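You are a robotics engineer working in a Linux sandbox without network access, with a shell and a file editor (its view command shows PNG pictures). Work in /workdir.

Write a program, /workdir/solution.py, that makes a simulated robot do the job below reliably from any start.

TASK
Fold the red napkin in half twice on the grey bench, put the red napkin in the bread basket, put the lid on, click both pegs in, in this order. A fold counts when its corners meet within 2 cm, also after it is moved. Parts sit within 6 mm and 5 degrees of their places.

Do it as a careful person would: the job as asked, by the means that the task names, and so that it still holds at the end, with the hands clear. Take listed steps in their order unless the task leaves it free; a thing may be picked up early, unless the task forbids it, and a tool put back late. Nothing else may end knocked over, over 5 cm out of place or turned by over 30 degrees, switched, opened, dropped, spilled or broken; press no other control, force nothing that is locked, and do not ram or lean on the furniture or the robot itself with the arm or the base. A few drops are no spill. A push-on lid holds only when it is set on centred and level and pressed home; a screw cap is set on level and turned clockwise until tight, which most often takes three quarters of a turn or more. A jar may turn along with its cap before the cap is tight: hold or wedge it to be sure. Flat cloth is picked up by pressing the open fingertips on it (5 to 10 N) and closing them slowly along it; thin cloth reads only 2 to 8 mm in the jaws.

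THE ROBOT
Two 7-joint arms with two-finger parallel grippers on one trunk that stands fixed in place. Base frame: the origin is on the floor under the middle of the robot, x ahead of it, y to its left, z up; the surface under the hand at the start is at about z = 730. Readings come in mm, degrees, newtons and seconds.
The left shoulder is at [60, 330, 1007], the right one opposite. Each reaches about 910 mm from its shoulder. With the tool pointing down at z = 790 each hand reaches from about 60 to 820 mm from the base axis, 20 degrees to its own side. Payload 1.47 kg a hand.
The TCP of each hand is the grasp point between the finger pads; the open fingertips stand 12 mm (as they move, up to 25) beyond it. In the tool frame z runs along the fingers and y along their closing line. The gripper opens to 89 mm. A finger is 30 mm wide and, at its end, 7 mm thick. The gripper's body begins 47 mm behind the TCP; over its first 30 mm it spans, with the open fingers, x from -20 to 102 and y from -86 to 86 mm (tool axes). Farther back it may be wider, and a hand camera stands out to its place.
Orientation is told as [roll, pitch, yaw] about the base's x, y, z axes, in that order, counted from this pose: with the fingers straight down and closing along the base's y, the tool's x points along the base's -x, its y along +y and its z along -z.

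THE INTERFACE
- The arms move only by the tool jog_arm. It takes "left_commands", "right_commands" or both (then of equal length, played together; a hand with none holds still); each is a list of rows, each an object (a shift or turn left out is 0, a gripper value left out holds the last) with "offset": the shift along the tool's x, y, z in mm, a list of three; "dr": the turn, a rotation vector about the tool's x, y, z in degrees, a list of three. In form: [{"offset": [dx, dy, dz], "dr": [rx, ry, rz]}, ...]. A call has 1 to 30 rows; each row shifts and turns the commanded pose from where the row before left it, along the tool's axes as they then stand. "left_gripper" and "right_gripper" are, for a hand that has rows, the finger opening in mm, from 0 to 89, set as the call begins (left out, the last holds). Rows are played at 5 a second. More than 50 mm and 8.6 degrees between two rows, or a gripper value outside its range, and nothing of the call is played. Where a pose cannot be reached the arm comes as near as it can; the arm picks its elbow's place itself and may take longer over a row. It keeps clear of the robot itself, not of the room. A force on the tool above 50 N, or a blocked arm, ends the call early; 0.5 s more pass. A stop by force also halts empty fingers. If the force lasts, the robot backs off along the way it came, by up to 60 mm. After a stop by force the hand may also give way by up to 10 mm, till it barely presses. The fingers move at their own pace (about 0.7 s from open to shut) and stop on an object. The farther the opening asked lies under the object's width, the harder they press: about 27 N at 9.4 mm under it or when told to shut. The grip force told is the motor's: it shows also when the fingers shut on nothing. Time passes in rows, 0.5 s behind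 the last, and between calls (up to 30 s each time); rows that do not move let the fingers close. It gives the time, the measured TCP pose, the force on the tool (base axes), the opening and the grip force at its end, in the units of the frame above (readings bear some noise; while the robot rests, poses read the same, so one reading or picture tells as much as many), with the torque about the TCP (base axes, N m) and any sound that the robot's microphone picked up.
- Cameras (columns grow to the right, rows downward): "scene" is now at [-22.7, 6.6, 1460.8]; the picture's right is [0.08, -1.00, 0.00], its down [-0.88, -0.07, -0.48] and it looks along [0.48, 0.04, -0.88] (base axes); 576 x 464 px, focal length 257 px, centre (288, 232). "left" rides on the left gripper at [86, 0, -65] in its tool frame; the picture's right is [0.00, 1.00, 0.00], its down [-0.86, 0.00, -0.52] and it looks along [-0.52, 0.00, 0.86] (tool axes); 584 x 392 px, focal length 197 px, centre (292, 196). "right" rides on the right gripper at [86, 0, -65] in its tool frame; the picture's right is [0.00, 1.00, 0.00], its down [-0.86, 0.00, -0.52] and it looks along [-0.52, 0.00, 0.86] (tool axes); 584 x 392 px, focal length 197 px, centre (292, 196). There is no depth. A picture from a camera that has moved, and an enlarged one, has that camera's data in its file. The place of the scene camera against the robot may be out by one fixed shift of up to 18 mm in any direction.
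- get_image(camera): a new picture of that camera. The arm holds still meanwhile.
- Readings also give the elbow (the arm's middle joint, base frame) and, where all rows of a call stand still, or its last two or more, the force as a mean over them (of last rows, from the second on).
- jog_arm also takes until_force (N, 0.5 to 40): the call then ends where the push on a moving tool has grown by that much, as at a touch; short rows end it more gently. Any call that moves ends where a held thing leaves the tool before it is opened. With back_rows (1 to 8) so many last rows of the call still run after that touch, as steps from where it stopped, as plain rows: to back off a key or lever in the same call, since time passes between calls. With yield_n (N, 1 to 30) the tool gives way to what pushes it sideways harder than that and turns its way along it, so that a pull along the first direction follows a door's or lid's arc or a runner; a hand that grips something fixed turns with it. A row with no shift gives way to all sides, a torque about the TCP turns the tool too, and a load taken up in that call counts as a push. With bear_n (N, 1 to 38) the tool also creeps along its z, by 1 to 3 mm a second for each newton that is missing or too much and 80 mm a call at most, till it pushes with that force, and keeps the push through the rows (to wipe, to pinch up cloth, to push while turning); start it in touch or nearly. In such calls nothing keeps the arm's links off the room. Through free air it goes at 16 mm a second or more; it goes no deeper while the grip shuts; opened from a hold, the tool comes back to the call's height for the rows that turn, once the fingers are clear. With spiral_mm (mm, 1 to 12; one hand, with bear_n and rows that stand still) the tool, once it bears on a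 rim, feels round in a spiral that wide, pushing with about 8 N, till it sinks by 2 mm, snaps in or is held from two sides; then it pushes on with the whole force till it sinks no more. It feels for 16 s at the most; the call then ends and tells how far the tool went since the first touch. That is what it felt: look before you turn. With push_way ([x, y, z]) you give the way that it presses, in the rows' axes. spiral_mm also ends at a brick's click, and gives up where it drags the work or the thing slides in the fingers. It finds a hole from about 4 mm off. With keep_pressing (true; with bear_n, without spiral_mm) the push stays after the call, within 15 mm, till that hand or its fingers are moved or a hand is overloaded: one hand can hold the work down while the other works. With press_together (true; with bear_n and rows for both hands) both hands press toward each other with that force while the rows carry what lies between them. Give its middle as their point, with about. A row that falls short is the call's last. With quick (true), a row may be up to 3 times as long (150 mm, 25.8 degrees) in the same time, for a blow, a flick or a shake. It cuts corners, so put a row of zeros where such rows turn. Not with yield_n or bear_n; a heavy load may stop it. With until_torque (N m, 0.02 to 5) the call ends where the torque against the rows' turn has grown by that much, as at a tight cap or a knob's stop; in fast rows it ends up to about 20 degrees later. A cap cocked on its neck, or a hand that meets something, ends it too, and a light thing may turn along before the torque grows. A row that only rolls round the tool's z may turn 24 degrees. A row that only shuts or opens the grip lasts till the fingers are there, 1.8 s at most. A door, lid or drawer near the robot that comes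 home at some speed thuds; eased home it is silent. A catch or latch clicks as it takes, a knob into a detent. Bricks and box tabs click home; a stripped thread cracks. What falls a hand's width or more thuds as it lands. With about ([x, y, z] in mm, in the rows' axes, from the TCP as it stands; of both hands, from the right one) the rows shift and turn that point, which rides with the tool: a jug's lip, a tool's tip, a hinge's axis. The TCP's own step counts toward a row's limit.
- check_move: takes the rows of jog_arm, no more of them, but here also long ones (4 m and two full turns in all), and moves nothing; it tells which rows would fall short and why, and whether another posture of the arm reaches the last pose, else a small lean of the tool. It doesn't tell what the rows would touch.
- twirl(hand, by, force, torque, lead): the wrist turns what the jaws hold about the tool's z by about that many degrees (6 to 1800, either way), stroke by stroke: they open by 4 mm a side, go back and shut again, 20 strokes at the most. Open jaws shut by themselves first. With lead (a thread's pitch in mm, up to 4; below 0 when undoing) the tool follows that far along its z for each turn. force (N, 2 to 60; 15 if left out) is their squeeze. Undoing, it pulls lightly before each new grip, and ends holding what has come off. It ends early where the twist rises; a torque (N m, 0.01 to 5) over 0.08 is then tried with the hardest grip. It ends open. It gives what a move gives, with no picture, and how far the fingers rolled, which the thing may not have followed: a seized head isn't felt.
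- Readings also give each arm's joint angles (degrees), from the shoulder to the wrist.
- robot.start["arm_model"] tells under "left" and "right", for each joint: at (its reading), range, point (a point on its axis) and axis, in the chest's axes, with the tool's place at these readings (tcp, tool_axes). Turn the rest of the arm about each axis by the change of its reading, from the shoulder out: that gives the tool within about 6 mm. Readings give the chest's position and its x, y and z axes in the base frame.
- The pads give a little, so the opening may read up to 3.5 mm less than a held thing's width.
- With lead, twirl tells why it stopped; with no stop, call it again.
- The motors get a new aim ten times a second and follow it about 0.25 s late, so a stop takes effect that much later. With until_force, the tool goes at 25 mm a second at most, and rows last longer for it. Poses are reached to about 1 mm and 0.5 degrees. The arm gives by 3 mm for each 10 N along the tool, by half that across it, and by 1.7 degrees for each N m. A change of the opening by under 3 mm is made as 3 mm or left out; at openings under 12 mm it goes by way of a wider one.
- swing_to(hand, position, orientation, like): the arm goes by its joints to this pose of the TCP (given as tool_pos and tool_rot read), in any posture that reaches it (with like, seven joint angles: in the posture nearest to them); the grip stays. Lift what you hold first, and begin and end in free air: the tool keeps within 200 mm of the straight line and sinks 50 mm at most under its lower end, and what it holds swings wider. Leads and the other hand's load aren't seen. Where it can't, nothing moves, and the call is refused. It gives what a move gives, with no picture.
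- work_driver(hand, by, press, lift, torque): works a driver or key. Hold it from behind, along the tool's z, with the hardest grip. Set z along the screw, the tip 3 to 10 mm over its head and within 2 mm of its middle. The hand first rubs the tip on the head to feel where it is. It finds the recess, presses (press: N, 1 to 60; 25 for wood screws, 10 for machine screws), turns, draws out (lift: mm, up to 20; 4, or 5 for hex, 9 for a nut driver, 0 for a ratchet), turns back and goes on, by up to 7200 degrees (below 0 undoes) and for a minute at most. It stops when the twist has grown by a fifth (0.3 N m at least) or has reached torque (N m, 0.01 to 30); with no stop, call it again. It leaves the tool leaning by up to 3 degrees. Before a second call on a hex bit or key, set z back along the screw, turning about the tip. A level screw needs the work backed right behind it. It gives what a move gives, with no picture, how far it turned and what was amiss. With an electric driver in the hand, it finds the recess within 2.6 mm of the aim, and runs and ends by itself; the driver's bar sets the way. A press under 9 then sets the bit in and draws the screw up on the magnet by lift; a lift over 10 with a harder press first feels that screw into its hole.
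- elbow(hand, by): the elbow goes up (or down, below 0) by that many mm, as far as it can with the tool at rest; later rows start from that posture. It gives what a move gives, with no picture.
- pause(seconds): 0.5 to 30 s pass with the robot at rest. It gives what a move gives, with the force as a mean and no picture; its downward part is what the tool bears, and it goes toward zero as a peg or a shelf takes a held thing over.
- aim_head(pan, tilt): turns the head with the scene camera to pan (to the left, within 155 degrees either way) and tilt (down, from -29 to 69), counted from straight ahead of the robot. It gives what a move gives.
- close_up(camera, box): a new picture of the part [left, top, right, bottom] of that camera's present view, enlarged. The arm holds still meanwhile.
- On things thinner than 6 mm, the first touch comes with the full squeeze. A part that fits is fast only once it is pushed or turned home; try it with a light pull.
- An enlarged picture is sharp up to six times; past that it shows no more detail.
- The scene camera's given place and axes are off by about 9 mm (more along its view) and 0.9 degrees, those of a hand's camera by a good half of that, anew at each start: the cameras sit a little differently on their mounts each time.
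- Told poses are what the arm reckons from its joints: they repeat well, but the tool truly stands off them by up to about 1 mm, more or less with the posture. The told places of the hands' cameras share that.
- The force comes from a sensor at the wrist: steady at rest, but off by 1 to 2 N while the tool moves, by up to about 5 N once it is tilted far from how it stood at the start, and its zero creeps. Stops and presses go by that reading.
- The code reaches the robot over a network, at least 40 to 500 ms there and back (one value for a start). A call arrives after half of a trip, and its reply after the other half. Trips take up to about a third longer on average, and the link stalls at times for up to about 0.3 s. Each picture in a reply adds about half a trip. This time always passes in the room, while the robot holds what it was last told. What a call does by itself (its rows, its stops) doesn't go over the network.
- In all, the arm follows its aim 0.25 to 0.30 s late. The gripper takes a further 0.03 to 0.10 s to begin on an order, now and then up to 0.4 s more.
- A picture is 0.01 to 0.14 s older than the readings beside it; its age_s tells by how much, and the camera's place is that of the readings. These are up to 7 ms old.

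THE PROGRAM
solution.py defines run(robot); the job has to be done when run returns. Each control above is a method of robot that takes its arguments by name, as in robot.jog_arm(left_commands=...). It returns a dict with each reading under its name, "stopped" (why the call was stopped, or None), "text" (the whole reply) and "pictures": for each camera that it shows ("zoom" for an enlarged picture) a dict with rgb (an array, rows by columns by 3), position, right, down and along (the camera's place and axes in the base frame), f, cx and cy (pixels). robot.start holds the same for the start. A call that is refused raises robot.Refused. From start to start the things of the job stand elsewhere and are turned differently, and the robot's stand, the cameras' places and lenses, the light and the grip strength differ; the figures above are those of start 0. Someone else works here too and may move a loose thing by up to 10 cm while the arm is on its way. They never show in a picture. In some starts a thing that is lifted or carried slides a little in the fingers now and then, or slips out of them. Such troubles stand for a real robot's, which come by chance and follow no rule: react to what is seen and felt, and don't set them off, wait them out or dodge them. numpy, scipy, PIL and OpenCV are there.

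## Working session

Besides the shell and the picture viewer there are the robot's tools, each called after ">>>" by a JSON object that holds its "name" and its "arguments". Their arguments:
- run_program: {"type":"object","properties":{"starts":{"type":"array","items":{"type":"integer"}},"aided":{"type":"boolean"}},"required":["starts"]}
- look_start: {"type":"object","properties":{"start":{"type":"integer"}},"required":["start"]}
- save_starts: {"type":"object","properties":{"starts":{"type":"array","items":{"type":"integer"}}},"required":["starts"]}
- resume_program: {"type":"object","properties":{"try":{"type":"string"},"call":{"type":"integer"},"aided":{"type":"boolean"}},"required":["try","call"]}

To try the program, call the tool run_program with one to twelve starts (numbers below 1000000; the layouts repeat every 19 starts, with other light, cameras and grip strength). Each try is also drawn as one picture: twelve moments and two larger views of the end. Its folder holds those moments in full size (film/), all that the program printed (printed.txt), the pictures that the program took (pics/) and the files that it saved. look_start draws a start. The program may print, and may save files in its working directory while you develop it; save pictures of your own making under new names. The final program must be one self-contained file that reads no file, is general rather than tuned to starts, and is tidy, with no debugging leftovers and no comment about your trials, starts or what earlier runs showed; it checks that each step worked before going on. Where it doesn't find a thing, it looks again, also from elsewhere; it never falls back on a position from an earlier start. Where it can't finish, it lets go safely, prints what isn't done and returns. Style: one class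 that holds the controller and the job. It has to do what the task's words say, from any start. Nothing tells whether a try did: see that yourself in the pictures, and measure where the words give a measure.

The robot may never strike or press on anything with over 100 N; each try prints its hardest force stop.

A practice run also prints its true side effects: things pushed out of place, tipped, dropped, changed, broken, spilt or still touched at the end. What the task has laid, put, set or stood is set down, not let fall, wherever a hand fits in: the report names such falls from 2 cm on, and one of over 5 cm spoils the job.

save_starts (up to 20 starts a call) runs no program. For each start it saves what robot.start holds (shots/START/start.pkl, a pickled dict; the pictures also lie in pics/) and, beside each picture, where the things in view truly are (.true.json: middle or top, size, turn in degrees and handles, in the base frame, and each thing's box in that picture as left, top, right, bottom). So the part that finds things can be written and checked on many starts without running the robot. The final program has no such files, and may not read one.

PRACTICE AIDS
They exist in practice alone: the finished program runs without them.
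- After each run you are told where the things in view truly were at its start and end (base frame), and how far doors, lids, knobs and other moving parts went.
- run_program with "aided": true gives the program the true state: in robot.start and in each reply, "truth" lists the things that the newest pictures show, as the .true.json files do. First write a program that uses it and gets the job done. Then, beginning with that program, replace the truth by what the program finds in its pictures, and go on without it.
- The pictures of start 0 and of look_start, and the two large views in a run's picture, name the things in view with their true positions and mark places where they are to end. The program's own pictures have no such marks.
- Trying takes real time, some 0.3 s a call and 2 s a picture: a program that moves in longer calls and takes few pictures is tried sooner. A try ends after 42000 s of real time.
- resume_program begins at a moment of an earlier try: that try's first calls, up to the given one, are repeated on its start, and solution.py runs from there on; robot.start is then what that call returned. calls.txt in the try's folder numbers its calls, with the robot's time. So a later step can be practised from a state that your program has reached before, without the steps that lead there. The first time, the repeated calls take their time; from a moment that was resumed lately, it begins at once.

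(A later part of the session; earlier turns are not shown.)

View /workdir/view/m1.png

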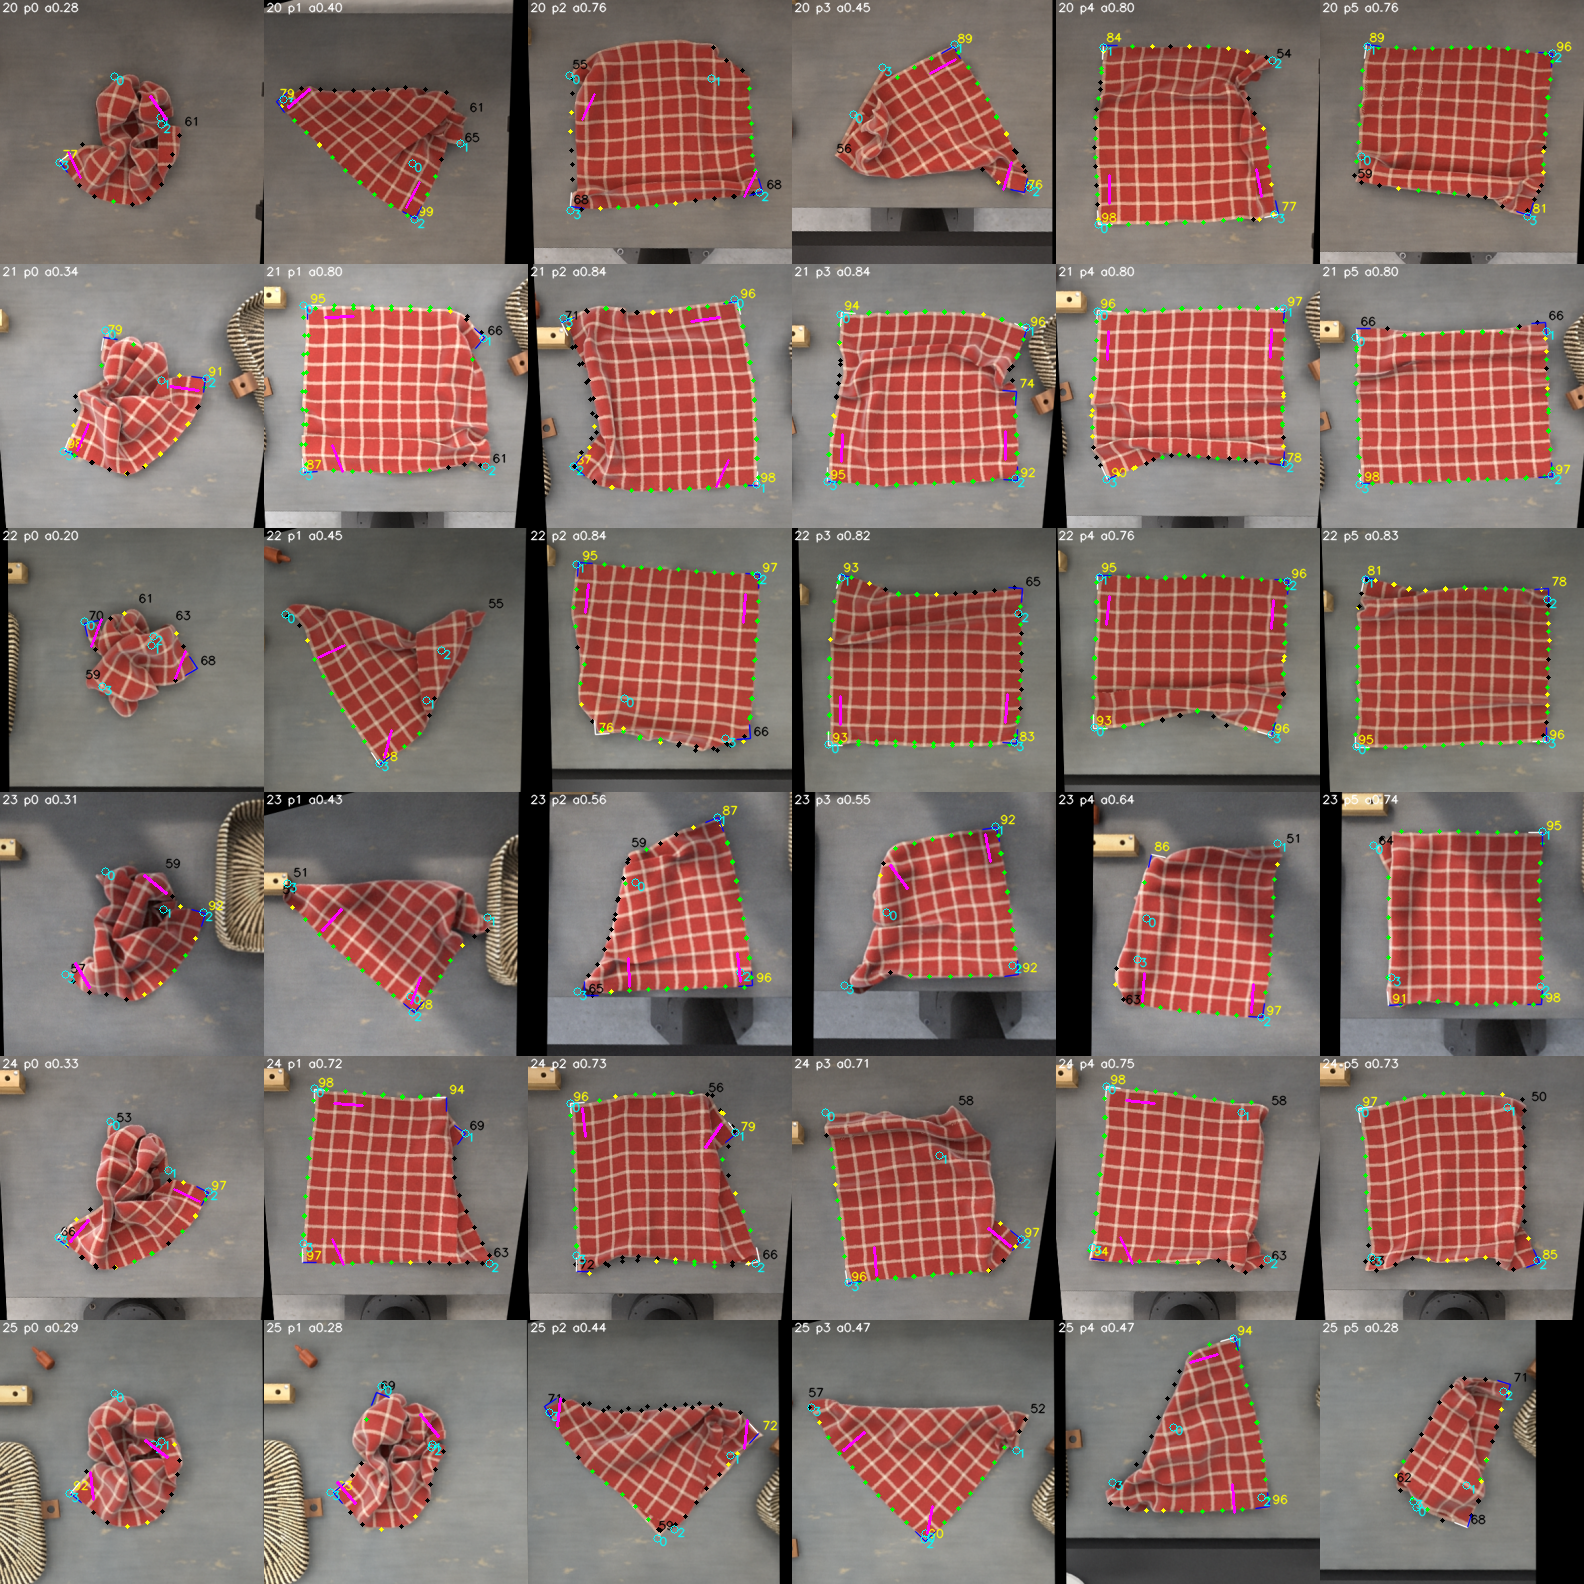

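View /workdir/view/m.png

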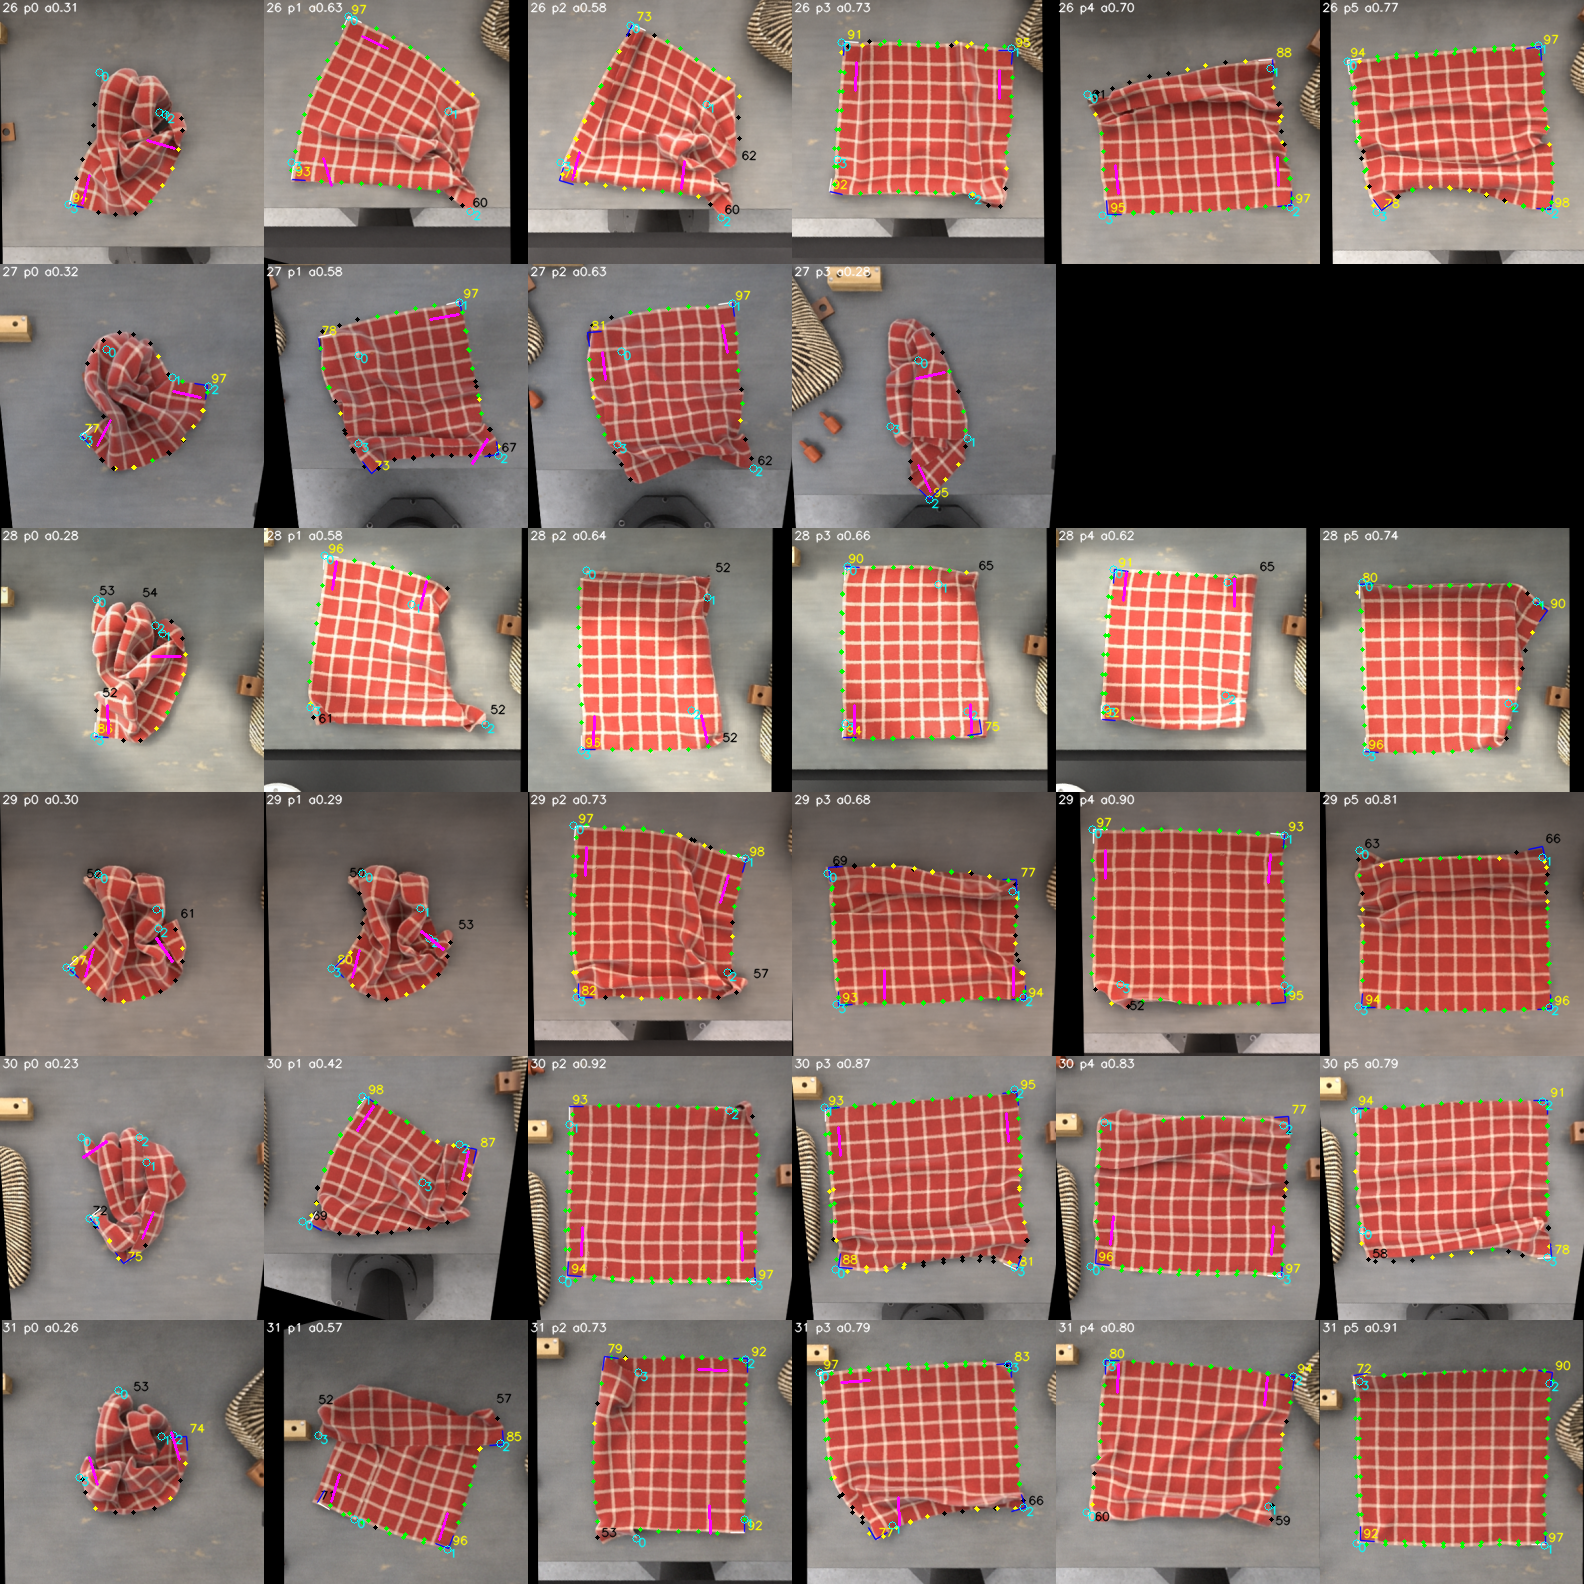

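```bash
cd /workdir; grep -B12 -m1 "RES RETRY" runs/041_start26/log.txt | cut -c1-200;  echo; grep -B22 -m1 "does not get" runs/041_start27/log.txt | cut -c1-230 | grep -v "^#.*hold"
```

```text
      r [525.1  33.8 749.1] y155 l[-0.  0.] F[-0.8, 0.1, 0.1] o69.8/0 J[33, 37, 6, 98, -5, 45, 66]
#33 68.2 r4.4 spread/pinch jog_ left=4 right=4 until_force=8
      l [292.4 117.5 724.8] y-74 l[-0.  0.] F[0.1, -0.4, 0.1] o70.6/0 J[8, 2, 34, 160, -3, 18, 150]
      r [523.7  32.2 725.4] y155 l[0. 0.] F[-0.3, 0.3, 0.1] o69.8/0 J[33, 39, 5, 99, -5, 42, 66]
#34 69.3 r5.2 spread/pinch/hold jog_ left=2 right=2 bear_n=8
      l [294.2 117.5 723.2] y-74 l[0. 0.] F[-1.4, 4.0, 12.5] o72.0/4 J[8, 2, 34, 160, -5, 18, 152]
      r [524.4  32.9 724.7] y155 l[ 0. -0.] F[-3.3, -0.7, 9.0] o71.3/3 J[34, 40, 5, 99, -5, 42, 66]
#35 70.5 r8.0 spread/pinch/hold jog_ left=1 right=1 leftG=0.0 rightG=0.0 bear_n=8
      l [296.2 113.8 730.6] y-75 l[0. 0.] F[-0.4, 0.8, 4.9] o24.5/0 J[8, 1, 34, 160, -2, 20, 150]
      r [526.6  33.1 731.1] y155 l[0. 0.] F[-1.3, -0.3, 3.9] o33.1/1 J[33, 39, 5, 98, -5, 42, 66]
      > stops so far: 1, the hardest at 50 N
      > stopped in row 1 (left hand): the force on the tool passed its limit at 50 N (the readings are from after the stop); the commanded pose is now the measured one
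RES RETRY stopped in row 1 (left hand): the force on the tool passed its limit at 50 N (the readings are from after the stop); the commanded pose is now the measured one

      r [639.8  56.2 730.6] y-167 l[-0.  0.] F[-0.1, -0.7, 5.8] o49.9/0 J[31, 62, 4, 57, -4, 61, 22]
      l [458.5  65.7 731.1] y-66 l[ 0. -0.] F[-0.7, 0.3, 9.4] o4.0/5 J[-82, -52, 112, 122, 64, 55, 106]
      r [641.6  57.  733.1] y-167 l[-0.  0.] F[1.5, 0.0, 7.4] o6.8/8 J[31, 62, 4, 56, -4, 62, 23]
#96 213.3 r16.2 spread/pinch jog_ left=1 right=1
      l [456.5  65.9 739. ] y-66 l[ 0. -0.] F[0.0, 0.0, 0.1] o1.9/28 J[-81, -52, 110, 122, 63, 56, 106]
      r [638.5  55.7 739.1] y-167 l[-0.  0.] F[0.1, 0.3, 1.0] o4.0/28 J[31, 61, 4, 57, -4, 63, 23]
#97 217.9 r49.4 spread jog_ left=18 right=18
      l [ 845.2   73.4 1082.1] y-89 l[ 36. -12.] F[-0.8, -0.4, 0.4] o1.9/28 J[-153, -64, 117, 20, 62, 69, 100]
      r [ 857.5 -109.6 1082.5] y96 l[37.  9.] F[0.7, 0.2, -0.4] o3.6/28 J[18, 57, -9, 24, 8, 61, 98]
      > left hand out of reach, approached as far as the arm can: row 18 (row 18: the arm is stretched; short by 33.0 mm and 3.0 degrees)
      > right hand out of reach, approached as far as the arm can: row 18 (row 18: the arm is stretched; short by 25.0 mm and 7.0 degrees)
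#98 218.9 r11.2 spread jog_ left=1 right=1
      l [ 845.8   74.2 1082.4] y-89 l[ 36. -12.] F[-0.6, -0.1, 0.1] o1.9/28 J[-152, -64, 117, 20, 62, 69, 100]
      r [ 858.6 -110.6 1083.7] y95 l[37. 10.] F[0.7, 0.4, -0.3] o3.6/28 J[18, 58, -9, 24, 8, 61, 98]
      > left hand out of reach, approached as far as the arm can: row 1 (row 1: the arm is stretched; short by 32.0 mm and 3.0 degrees)
      > right hand out of reach, approached as far as the arm can: row 1 (row 1: the arm is stretched; short by 22.0 mm and 6.0 degrees)
#99 220.3 r15.3 spread jog_ left=1 right=1
      l [ 845.9   74.1 1084.1] y-89 l[ 36. -12.] F[-0.4, -0.6, -0.3] o1.9/27 J[-153, -64, 118, 20, 61, 68, 100]
      r [ 858.2 -110.4 1086. ] y95 l[37. 10.] F[0.4, -0.1, -0.2] o3.6/28 J[17, 56, -8, 25, 7, 60, 99]
      > left hand out of reach, approached as far as the arm can: row 1 (row 1: the arm is stretched; short by 32.0 mm and 3.0 degrees)
      > right hand out of reach, approached as far as the arm can: row 1 (row 1: the arm is stretched; short by 21.0 mm and 5.0 degrees)
RES RETRY a hand does not get to its place
```

```bash
cd /workdir; ls; wc -l src/*.py dev/*.py; cat build.sh; cat src/a_geometry.py
```

```text
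build.sh
dev
lay.py
lg.sh
mont.py
pics
runs
shots
sl.sh
solution.py
src
start0
view
   210 src/a_geometry.py
    60 src/a_hand.py
   130 src/b_things.py
   181 src/c_cloth.py
   304 src/d_control.py
   237 src/e_rigid.py
   213 src/f_cloth.py
   137 dev/base.py
    62 dev/cal.py
     9 dev/cal2.py
    19 dev/cv.py
    15 dev/dat.py
    66 dev/debug.py
    18 dev/e1.py
     9 dev/e10.py
    24 dev/e11.py
     7 dev/e12.py
    10 dev/e13.py
    15 dev/e14.py
    18 dev/e15.py
    17 dev/e16.py
    14 dev/e17.py
    16 dev/e18.py
    18 dev/e19.py
    29 dev/e2.py
    18 dev/e20.py
    42 dev/e3.py
    22 dev/e4.py
    26 dev/e5.py
    14 dev/e6.py
    57 dev/e7.py
    15 dev/e8.py
    16 dev/e9.py
    15 dev/k1.py
    26 dev/k2.py
     5 dev/lib.py
    16 dev/looks.py
     4 dev/off.py
    57 dev/r1.py
    42 dev/r2.py
    31 dev/r3.py
    10 dev/r4.py
     9 dev/r5.py
    10 dev/rect.py
    31 dev/s1.py
    16 dev/sill.py
    11 dev/t1.py
    35 dev/t2.py
    21 dev/t3.py
    25 dev/t4.py
    11 dev/t5.py
    14 dev/t6.py
     4 dev/t7.py
    13 dev/t8.py
  2454 total
#!/bin/sh
cd /workdir; cat src/*.py dev/debug.py "$@" > solution.py; python3 -c "import ast;ast.parse(open('solution.py').read())"
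"""Fold the napkin twice, lay it in the bread basket, put the lid on and click both pegs in."""
from types import SimpleNamespace

import cv2
import numpy as np
from scipy import ndimage, spatial
from scipy.optimize import least_squares
from scipy.spatial.transform import Rotation

# The robot (mm). Hand poses are those of the tip of the closed fingers.
HANDS = ('left', 'right')
SIDE = {'left': 1, 'right': -1}
SHOULDER = {'left': np.array([60., 330, 1007]), 'right': np.array([60., -330, 1007])}
TIP = 25.
ARM_REACH, WRIST_BACK, WRIST_ASIDE = 634., 272., 76.
TOOL_DOWN = np.diag([-1., 1, -1])
CAMERA_PLACE = np.array([86.4, 0, -89.7])
CAMERA_AXES = np.array([[0, -.8562, -.5166], [1, 0, 0], [0, -.5166, .8562]])
CAMERA_TILT = 31.1
PAD_HALF, PAD_SHORT = 15., 13.
BEND = .45
FREE_ROWS = 0.15
UP = np.array([0., 0, 1])

# The bench and the things on it (mm).
BENCH_Z, BENCH_DEPTH, BENCH_HALF = 730., 600., 640.
SILL_OUT, SILL_LOW = 32., 905.
HOLE_OUT, BASKET_HOLE, LID_HOLE = 145., 4.5, 6.7
BLOCK_TOP, TAB_TOP, KNOB_TOP, RACK_TOP = 34., 5., 54., 25.
PEG_RADIUS, PEG_LENGTH, PEG_TOP = 10.5, 46., 66.5
KNOB_GRIP, PIN_GRIP, HEAD_GRIP = 34., 19., 14.
NAPKIN, CHECK, STRIPE = 340., 34., 6.


# ---------------------------------------------------------------- geometry

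def vec(*parts):
    return np.array(parts, float)


def norm(v):
    return float(np.linalg.norm(v))


def unit(v):
    return np.asarray(v, float) / max(norm(v), 1e-9)


def at(p, height=0.):
    """The point that lies so high over the bench at p."""
    return vec(p[0], p[1], BENCH_Z + height)


def heading(degrees):
    return vec(np.cos(np.radians(degrees)), np.sin(np.radians(degrees)), 0)


def bearing(v):
    return float(np.degrees(np.arctan2(v[1], v[0])))


def across(v):
    return vec(-v[1], v[0], 0)


def wrap(degrees, period=360.):
    return (degrees + period / 2) % period - period / 2


def spin(degrees):
    """The matrix of a rotation vector given in degrees."""
    return Rotation.from_rotvec(np.radians(degrees)).as_matrix()


def tool_axes(yaw, lean=(0, 0, 0)):
    """Tool axes for a yaw and a lean; the lean is the way, in degrees, that the fingers point."""
    return spin(-across(lean)) @ spin(UP * yaw) @ TOOL_DOWN


def yaw_and_lean(axes):
    z = axes[:, 2]
    lean = unit(vec(z[0], z[1], 0)) * np.degrees(np.arccos(np.clip(-z[2], -1, 1)))
    return bearing(-(spin(across(lean)) @ axes)[:, 0]), lean


def tip_rise(opening):
    """How far the fingertips draw back as the jaws open."""
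    return 55 * (1 - np.sqrt(1 - (max(opening / 2 - 8.5, 0) / 55) ** 2))


# ---------------------------------------------------------------- pictures

def make_view(picture, mount=None):
    """A picture with its camera, corrected by the mount error (shift and turn, camera axes)."""
    axes = np.column_stack([picture[k] for k in ('right', 'down', 'along')]).astype(float)
    place = np.array(picture['position'], float)
    if mount is not None:
        place, axes = place + axes @ mount[:3], axes @ spin(mount[3:])
    return SimpleNamespace(rgb=np.asarray(picture['rgb']), place=place, axes=axes, f=picture['f'],
                           centre=vec(picture['cx'], picture['cy']))


def project(view, points):
    d = (np.asarray(points, float) - view.place) @ view.axes
    return view.centre + view.f * d[..., :2] / np.maximum(d[..., 2:], 1e-6)


def lift_to(view, point, height):
    """Where the sight line through a point meets the level so high over the bench."""
    ray = np.asarray(point, float) - view.place
    return view.place + ray * (BENCH_Z + height - view.place[2]) / ray[..., 2:]


def make_grid(centre, half, step):
    """A map of the bench: rows run along x, columns along y."""
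    half = np.broadcast_to(half, 2)
    x, y = (centre[k] + np.arange(-half[k], half[k] + step / 2, step) for k in (0, 1))
    return SimpleNamespace(origin=vec(x[0], y[0]), step=step, shape=(len(x), len(y)),
                           xy=np.stack(np.meshgrid(x, y, indexing='ij'), -1))


def cells(grid, points):
    """Row and column of points on a map."""
    return (np.asarray(points, float)[..., :2] - grid.origin) / grid.step


def sample(grid, image, points, order=1):
    return ndimage.map_coordinates(image, np.moveaxis(cells(grid, points), -1, 0), order=order, mode='nearest')


def top_view(view, grid, height=0.):
    """The picture laid on a level, and the part of that map that it shows clear of the fingers."""
    z = np.broadcast_to(BENCH_Z + np.asarray(height, float), grid.shape)
    uv = project(view, np.dstack([grid.xy, z]))
    rows, columns = view.rgb.shape[:2]
    seen = ((uv[..., 0] > 1) & (uv[..., 0] < columns - 1) & (uv[..., 1] > 1)
            & (uv[..., 1] < min(rows - 1, view.centre[1] + FREE_ROWS * view.f)))
    uv = np.clip(uv - .5, -9, 9999).astype(np.float32)
    return cv2.remap(view.rgb, uv[..., 0], uv[..., 1], cv2.INTER_LINEAR).astype(np.float32), seen


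def disc(radius):
    size = 2 * max(int(round(radius)), 1) + 1
    return cv2.getStructuringElement(cv2.MORPH_ELLIPSE, (size, size))


def morph(mask, operation, radius):
    return cv2.morphologyEx(mask.astype(np.uint8), operation, disc(radius)) > 0


def blobs(mask):
    """The connected parts of a mask, largest first."""
    labels, count = ndimage.label(mask)
    sizes = np.bincount(labels.ravel())[1:]
    return [labels == k + 1 for k in np.argsort(-sizes)[:min(count, 25)]]


def pad_edges(opening):
    """The far edge and the end of each finger pad, with a point on the pad (camera axes)."""
    edges = []
    for y in (-opening / 2, opening / 2):
        middle = (0, y, -PAD_SHORT - 20)
        edges.append([(-PAD_HALF, y, -PAD_SHORT - 5), (-PAD_HALF, y, -PAD_SHORT - 36), middle])
        edges.append([(4 - PAD_HALF, y, -PAD_SHORT), (PAD_HALF - 4, y, -PAD_SHORT), middle])
    return (np.array(edges) - CAMERA_PLACE) @ CAMERA_AXES


def trace_edge(grey, start, end, inside):
    """Points of the straight outline of a dark pad that runs near the line from start to end."""
    normal = across(unit(end - start))[:2]
    normal *= -np.sign(normal @ (inside - start))
    along, offsets = np.linspace(0, 1, 41), np.arange(-60, 60.1, .5)
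    points = start + along[:, None, None] * (end - start) + offsets[None, :, None] * normal
    profile = ndimage.map_coordinates(grey, [points[..., 1] - .5, points[..., 0] - .5], order=1, mode='nearest')
    slope = np.gradient(profile, axis=1)
    plain = np.roll(ndimage.maximum_filter1d(abs(slope), 24, axis=1), 22, axis=1) < 1.5
    votes = np.clip(slope / (profile + 12), 0, .03) * plain
    best, track = -1, None
    for slant in range(-20, 21):
        shifts = np.round((along - .5) * slant).astype(int)
        score = ndimage.gaussian_filter(np.mean([np.roll(v, -s) for v, s in zip(votes, shifts)], 0), 1.)[16:-16]
        if score.max() > best:
            best, track = score.max(), 16 + score.argmax() + shifts
    found = []
    for row, guess in enumerate(track):
        k = guess - 4 + slope[row, guess - 4:guess + 5].argmax()
        before, peak, after = slope[row, k - 1:k + 2]
        if peak > max(.5, before, after):
            found.append(points[row, k] + normal * .25 * (before - after) / (before - 2 * peak + after))
    return np.reshape(found, (-1, 2))


def fit_mount(view, opening):
    """The error of a hand camera's mount from the open fingers in its picture, and the fit's miss in pixels."""
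    def pixels(points, mount):
        d = (points - mount[:3]) @ spin(mount[3:])
        return view.centre + view.f * d[..., :2] / d[..., 2:]

    def misses(mount):
        lines = pixels(edges, mount)
        parts = [(found - a) @ across(unit(b - a))[:2] for (a, b, _), found in zip(lines, traced)]
        return np.concatenate(parts + [mount[:3] * .07, mount[3:] * .7])

    edges = pad_edges(opening)
    grey = ndimage.gaussian_filter(view.rgb.mean(2), 1.)
    traced = [trace_edge(grey, *line) for line in pixels(edges, np.zeros(6))]
    if min(len(found) for found in traced) < 20:
        return np.zeros(6), np.inf
    fit = least_squares(misses, np.zeros(6), loss='soft_l1', f_scale=.3)
    return fit.x, float(np.percentile(abs(fit.fun[:-6]), 70))
```

```bash
cd /workdir; cat src/a_hand.py src/c_cloth.py
```

```text
# ---------------------------------------------------------------- the hand's shape and reach

def make_pose(tip, yaw, lean=(0, 0, 0)):
    return SimpleNamespace(tip=vec(*tip), yaw=float(yaw), lean=vec(*lean), axes=tool_axes(yaw, lean))


def shifted(pose, shift):
    return make_pose(pose.tip + shift, pose.yaw, pose.lean)


def between(a, b, share):
    return make_pose(a.tip + share * (b.tip - a.tip), a.yaw + share * (b.yaw - a.yaw), a.lean + share * (b.lean - a.lean))


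def outward(hand, point):
    return unit(at(point) - at(SHOULDER[hand]))


def wrist_yaw(hand, point, yaw):
    """The same yaw, counted the way that the wrist can roll to it, and its distance from mid range."""
    middle = bearing(outward(hand, point)) + 180
    return middle + wrap(yaw - middle), abs(wrap(yaw - middle))


def overreach(hand, pose):
    """How far beyond the arm's reach a pose lies (below 0: within)."""
    z, arm = pose.axes[:, 2], pose.tip - SHOULDER[hand]
    return norm(arm - WRIST_BACK * z - WRIST_ASIDE * unit(arm - z * (arm @ z))) - ARM_REACH


def fingertips(pose, opening):
    """The corners of both fingertips."""
    corners = [(x, side * y, -tip_rise(opening)) for x in (-PAD_HALF, PAD_HALF) for side in (-1, 1)
               for y in (opening / 2, opening / 2 + 7)]
    return pose.tip + np.array(corners) @ pose.axes.T


def hull(pose, opening):
    """Points on the outside of a hand; the first eight are the fingertips."""
    links = [(x, side * (52 + .39 * opening) * share, z) for x in (-12, 12) for side in (-1, 1)
             for z, share in ((-45, .66), (-70, 1))]
    palm = [(x, y, z) for x in (-24, 34) for y in (-50, 50) for z in range(-72, -180, -25)]
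    camera = [(x, y, z) for x, z in ((85, -88), (111, -110), (98, -126)) for y in (-16, 16)]
    box = [(-56, y, z) for y in (-19, 19) for z in (-105, -126, -147)]
    wrist = [(*((56 if z == -190 else 40) * heading(a)[:2]), z) for a in range(0, 360, 45) for z in range(-190, -330, -22)]
    return np.vstack([fingertips(pose, opening), pose.tip + np.array(links + palm + camera + box + wrist) @ pose.axes.T])


def box_distance(points, centre, yaw, half, rounding=0.):
    """The distance of points from a box that lies on the bench (below 0: inside)."""
    d = (np.asarray(points, float)[..., :2] - centre[:2]) @ np.column_stack([heading(yaw), heading(yaw + 90)])[:2]
    q = abs(d) - vec(*half) + rounding
    return np.linalg.norm(np.maximum(q, 0), axis=-1) + np.minimum(q.max(-1), 0) - rounding


def weave_distance(points, thing):
    return np.minimum(box_distance(points, thing.centre, thing.yaw, (thing.half, thing.half), 35),
                      box_distance(points, thing.centre, thing.yaw, (HOLE_OUT + 14, 17)))


# ---------------------------------------------------------------- reading the napkin

def map_napkin(view, grid, height=2.):
    """The napkin as a picture shows it, or None: mask, outline (anticlockwise), and redness (1: a red check)."""
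    image, seen = top_view(view, grid, height)
    look = colours(image, seen)
    peg = morph(morph(look.peg, cv2.MORPH_OPEN, 6 / grid.step), cv2.MORPH_DILATE, 3 / grid.step)
    red = morph(morph(look.napkin & ~peg, cv2.MORPH_CLOSE, 6 / grid.step), cv2.MORPH_OPEN, 3 / grid.step)
    parts = blobs(red)
    if not parts or parts[0].sum() * grid.step ** 2 < 60 ** 2:
        return None
    redness = look.redness / np.percentile(look.redness[parts[0]], 80)
    mask = parts[0] | (morph(parts[0], cv2.MORPH_DILATE, 6 / grid.step) & (redness > .17) & ~peg)
    mask = ndimage.binary_fill_holes(morph(mask, cv2.MORPH_CLOSE, 5 / grid.step))
    border = max(cv2.findContours(mask.astype(np.uint8), cv2.RETR_EXTERNAL, cv2.CHAIN_APPROX_NONE)[0], key=len)
    line = ndimage.gaussian_filter1d(grid.origin + border[:, 0, ::-1] * grid.step, 2, axis=0, mode='wrap')
    line = line if cv2.contourArea(line.astype(np.float32), True) > 0 else line[::-1]
    way = np.r_[0, np.cumsum(np.linalg.norm(np.diff(line, axis=0), axis=1))]
    outline = np.column_stack([np.interp(np.arange(0, way[-1]), way, line[:, k]) for k in (0, 1)])
    return SimpleNamespace(grid=grid, mask=mask, redness=redness, outline=outline, area=mask.sum() * grid.step ** 2,
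                           image=image, centre=at(grid.xy[mask].mean(0)), whole=seen[morph(mask, cv2.MORPH_DILATE, 3)].all()
                           and not (mask[[0, -1]].any() or mask[:, [0, -1]].any()))


def bends(outline, span):
    """By how many degrees an outline turns at each point, judged over span to either side (above 0: outward)."""
    before, after = outline - np.roll(outline, span, 0), np.roll(outline, -span, 0) - outline
    return wrap(np.degrees(np.arctan2(after[:, 1], after[:, 0]) - np.arctan2(before[:, 1], before[:, 0])))


def match_check(napkin, origin, way, side, offsets, turns, pattern):
    """Where a piece of the check pattern fits best near origin, its u along way and its v to that side.

    Gives the fit (1 at best), the origin and the way.
    """
    uv, wanted = pattern
    ways = np.array([heading(bearing(way) + turn)[:2] for turn in turns])
    frames = np.stack([ways, side * ways[:, ::-1] * (-1, 1)], 1)
    shifts = np.array([(u, v) for u in offsets[0] for v in offsets[1]])
    values = sample(napkin.grid, napkin.redness, origin[:2] + (shifts[:, None] + uv) @ frames[:, None])
    values -= values.mean(-1, keepdims=True)
    fit = values @ unit(wanted - wanted.mean()) / (np.linalg.norm(values, axis=-1) + 1e-6)
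    turn, shift = np.unravel_index(fit.argmax(), fit.shape)
    return float(fit.max()), at(origin[:2] + shifts[shift] @ frames[turn]), vec(*ways[turn], 0)


def check_pattern(u_range, v_range, corner):
    """Points around the first red check at the napkin's edge or corner, with their redness."""
    u, v = np.meshgrid(np.arange(*u_range, 1.), np.arange(*v_range, 1.), indexing='ij')
    redness = np.where((u % CHECK >= CHECK - STRIPE) | (v % CHECK >= CHECK - STRIPE), .3, 1.)
    redness[(v < 0) | (corner & (u < 0))] = .12
    redness = ndimage.gaussian_filter(redness, 1.5, mode='nearest')
    return np.column_stack([u[::2, ::2].ravel(), v[::2, ::2].ravel()]) + .5, redness[::2, ::2].ravel()


def cream_sign(napkin, origin, way, inward):
    """Above 0 if a cream stripe runs along the edge outside the red check at origin."""
    line = origin + np.arange(5, 25, 2.)[:, None] * way
    band, bench, stripe = (vec(*(np.median(sample(napkin.grid, napkin.image[..., channel], line + depth * inward))
                                 for channel in range(3))) for depth in (-4, -12, 31))
    return float((band - bench) @ (stripe - bench) / max(norm(stripe - bench) ** 2, 1) - .42)


def find_corners(napkin):
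    """The napkin's own corners that lie flat on the bare bench, best first.

    Each has its tip, the ways of its two edges and whether these are cream.
    """
    outline, pattern = napkin.outline, check_pattern((-5, 46), (-5, 46), True)
    bend = bends(outline, 24)
    corners = []
    for k in np.flatnonzero((bend == ndimage.maximum_filter1d(bend, 41, mode='wrap')) & (bend > 55) & (bend < 125)):
        tip = outline[k]
        middle = unit(outline[(k + 24) % len(outline)] - tip) + unit(outline[k - 24] - tip)
        fit, origin, way = match_check(napkin, tip, heading(bearing(middle) - 45), 1, [np.arange(-6, 8, 1.5)] * 2,
                                       range(-15, 16, 3), pattern)
        ways = [way, across(way)]
        creaminess = [cream_sign(napkin, origin, ways[j], ways[1 - j]) for j in (0, 1)]
        cream = [sign > 0 for sign in creaminess]
        tip = origin - STRIPE * (cream[0] * ways[1] + cream[1] * ways[0])
        corners.append(SimpleNamespace(fit=fit, tip=tip, origin=origin, ways=ways, cream=cream, creaminess=creaminess))
    return sorted(corners, key=lambda corner: -corner.fit)


def follow_edge(napkin, corner, j):
    """The checks along one edge of a corner, as far as that edge lies open.

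    Each has a point on the edge, the ways along and inward, and how flat the napkin lies there (1 at best).
    """
    side, rim, inner = 1 - 2 * j, check_pattern((-14, 42), (-10, 22), False), check_pattern((-10, 38), (6, 66), False)
    origin, way, checks = corner.origin, corner.ways[j], []
    for _ in range(9):
        fit, origin, way = match_check(napkin, origin + CHECK * way, way, side, (np.arange(-9, 3.1, 1.5), np.arange(-9, 9.1, 1.5)),
                                       range(-30, 31, 5), rim)
        inward = side * across(way)
        if fit < .6 or sample(napkin.grid, napkin.mask.astype(float), [origin + 14 * way - 12 * inward])[0] > .5:
            break
        flat = match_check(napkin, origin, way, side, [np.arange(-3, 3.1, 1.5)] * 2, range(-12, 13, 3), inner)[0]
        checks.append(SimpleNamespace(point=origin + 14 * way - STRIPE * corner.cream[j] * inward, way=way, inward=inward, flat=flat))
    return checks


def make_hold(place, way):
    """A place to pinch, and the way from it along the held edge to the other hand."""
    return SimpleNamespace(place=at(place), way=unit(at(way) - at((0, 0))))


def find_holds(napkin):
    """Pairs of places to lift the napkin by, each with its merit.

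    Best are two neighbouring corners, then a corner and a far point of its edge, then any two ends of the heap.
    """
    def pair(merit, holds, depth=35., opening=50., corners=False):
        return SimpleNamespace(merit=merit, holds=holds, depth=depth, opening=opening, corners=corners)

    def by_corner(corner, j, depth):
        return make_hold(corner.tip + 22 * corner.ways[j] + depth * corner.ways[1 - j], corner.ways[j])

    corners = [corner for corner in find_corners(napkin) if corner.fit > .76]
    pairs = []
    for corner in corners:
        corner.edges = [follow_edge(napkin, corner, j) for j in (0, 1)]
        for j, checks in enumerate(corner.edges):
            for count, check in enumerate(checks, 1):
                far = make_hold(check.point + 33 * check.inward, -check.way)
                merit = 7 * count - 3 * sum(other.flat < .45 for other in checks[:count]) + 120 * (min(check.flat, .65) - .5)
                pairs.append(pair(min(merit + 12, 70) + 40 * (corner.fit - .8), [by_corner(corner, j, 33), far]))
    for k, a in enumerate(corners):
        for b in corners[:k]:
            ends = [[(norm(one.edges[j][-1].point - other.tip) if len(one.edges[j]) > 7 else 99,
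                      -one.ways[j] @ (other.tip - one.tip), j) for j in (0, 1)] for one, other in ((a, b), (b, a))]
            joined = min(min(ends[0])[0], min(ends[1])[0]) < 45
            if norm(a.tip - b.tip) > NAPKIN + 12 or not (joined or (sum(a.cream) + sum(b.cream)) % 2):
                continue
            i, j = (min(end, key=lambda edge: (edge[0] > 45, edge[1]))[2] for end in ends)
            deep = all(len(edge) > 1 and min(edge[0].flat, edge[1].flat) > .5 for edge in (a.edges[1 - i], b.edges[1 - j]))
            depth = 62. if deep else 35.
            pairs.append(pair(30 + 25 * joined + 20 * deep + 15 * (a.fit + b.fit),
                              [by_corner(a, i, depth), by_corner(b, j, depth)], depth, 70. if deep else 50., True))
    outline = napkin.outline
    bend = bends(outline, 30)
    ends = [outline[k] + 24 * across(unit(outline[(k + 30) % len(outline)] - outline[k - 30]))[:2]
            for k in np.flatnonzero((bend == ndimage.maximum_filter1d(bend, 51, mode='wrap')) & (bend > 15))]
    for k, a in enumerate(ends):
        pairs += [pair(min(norm(a - b), 300) / 12, [make_hold(a, b - a), make_hold(b, a - b)], 24.) for b in ends[:k]]
    return [pair for pair in pairs if norm(pair.holds[0].place - pair.holds[1].place) > 105]


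def bounding_box(napkin):
    """Middle, ways and sizes of the smallest rectangle around the napkin; the first way is the one nearer to x."""
    middle, sizes, turn = cv2.minAreaRect(napkin.outline.astype(np.float32))
    way = heading(wrap(turn, 90))
    return at(middle), [way, across(way)], sizes if abs(way @ heading(turn)) > .5 else sizes[::-1]


def find_middle_line(napkin):
    """If the napkin lies spread out: the middles of its left and right edges, each with the way across to the other."""
    corners = [corner for corner in find_corners(napkin) if corner.fit > .72]
    centre, (ahead, left), sizes = bounding_box(napkin)
    if len(corners) != 4 or napkin.area < .9 * NAPKIN ** 2 or max(abs(size - NAPKIN + 5) for size in sizes) > 17:
        return None
    for corner in corners:
        corner.along = int(abs(corner.ways[1] @ ahead) > .7)
        corner.end = np.sign((corner.tip - centre) @ ahead)
    cream_end = np.sign(sum(corner.end * corner.creaminess[1 - corner.along] for corner in corners))
    pattern, middles = check_pattern((-48, 42), (-6, 46), False), {}
    for corner in corners:
        checks = follow_edge(napkin, corner, corner.along)
        if len(checks) < 5:
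            return None
        side, point, way = 1 - 2 * corner.along, checks[4].point, checks[4].way
        fit, origin, way = match_check(napkin, point - 14 * way, way, side, (np.arange(-3, 3.1, .5), np.arange(-2, 9.)), range(-4, 5), pattern)
        middle = origin - STRIPE / 2 * (way - cream_end * ahead) - STRIPE * corner.cream[corner.along] * side * across(way)
        middles.setdefault('left' if (middle - centre) @ left > 0 else 'right', []).append(middle)
    if len(middles) < 2 or any(len(found) != 2 or norm(found[0] - found[1]) > 7 for found in middles.values()):
        return None
    middles = {hand: np.mean(found, 0) for hand, found in middles.items()}
    way = unit(middles['right'] - middles['left'])
    return {hand: make_hold(middles[hand], SIDE[hand] * way) for hand in HANDS}
```

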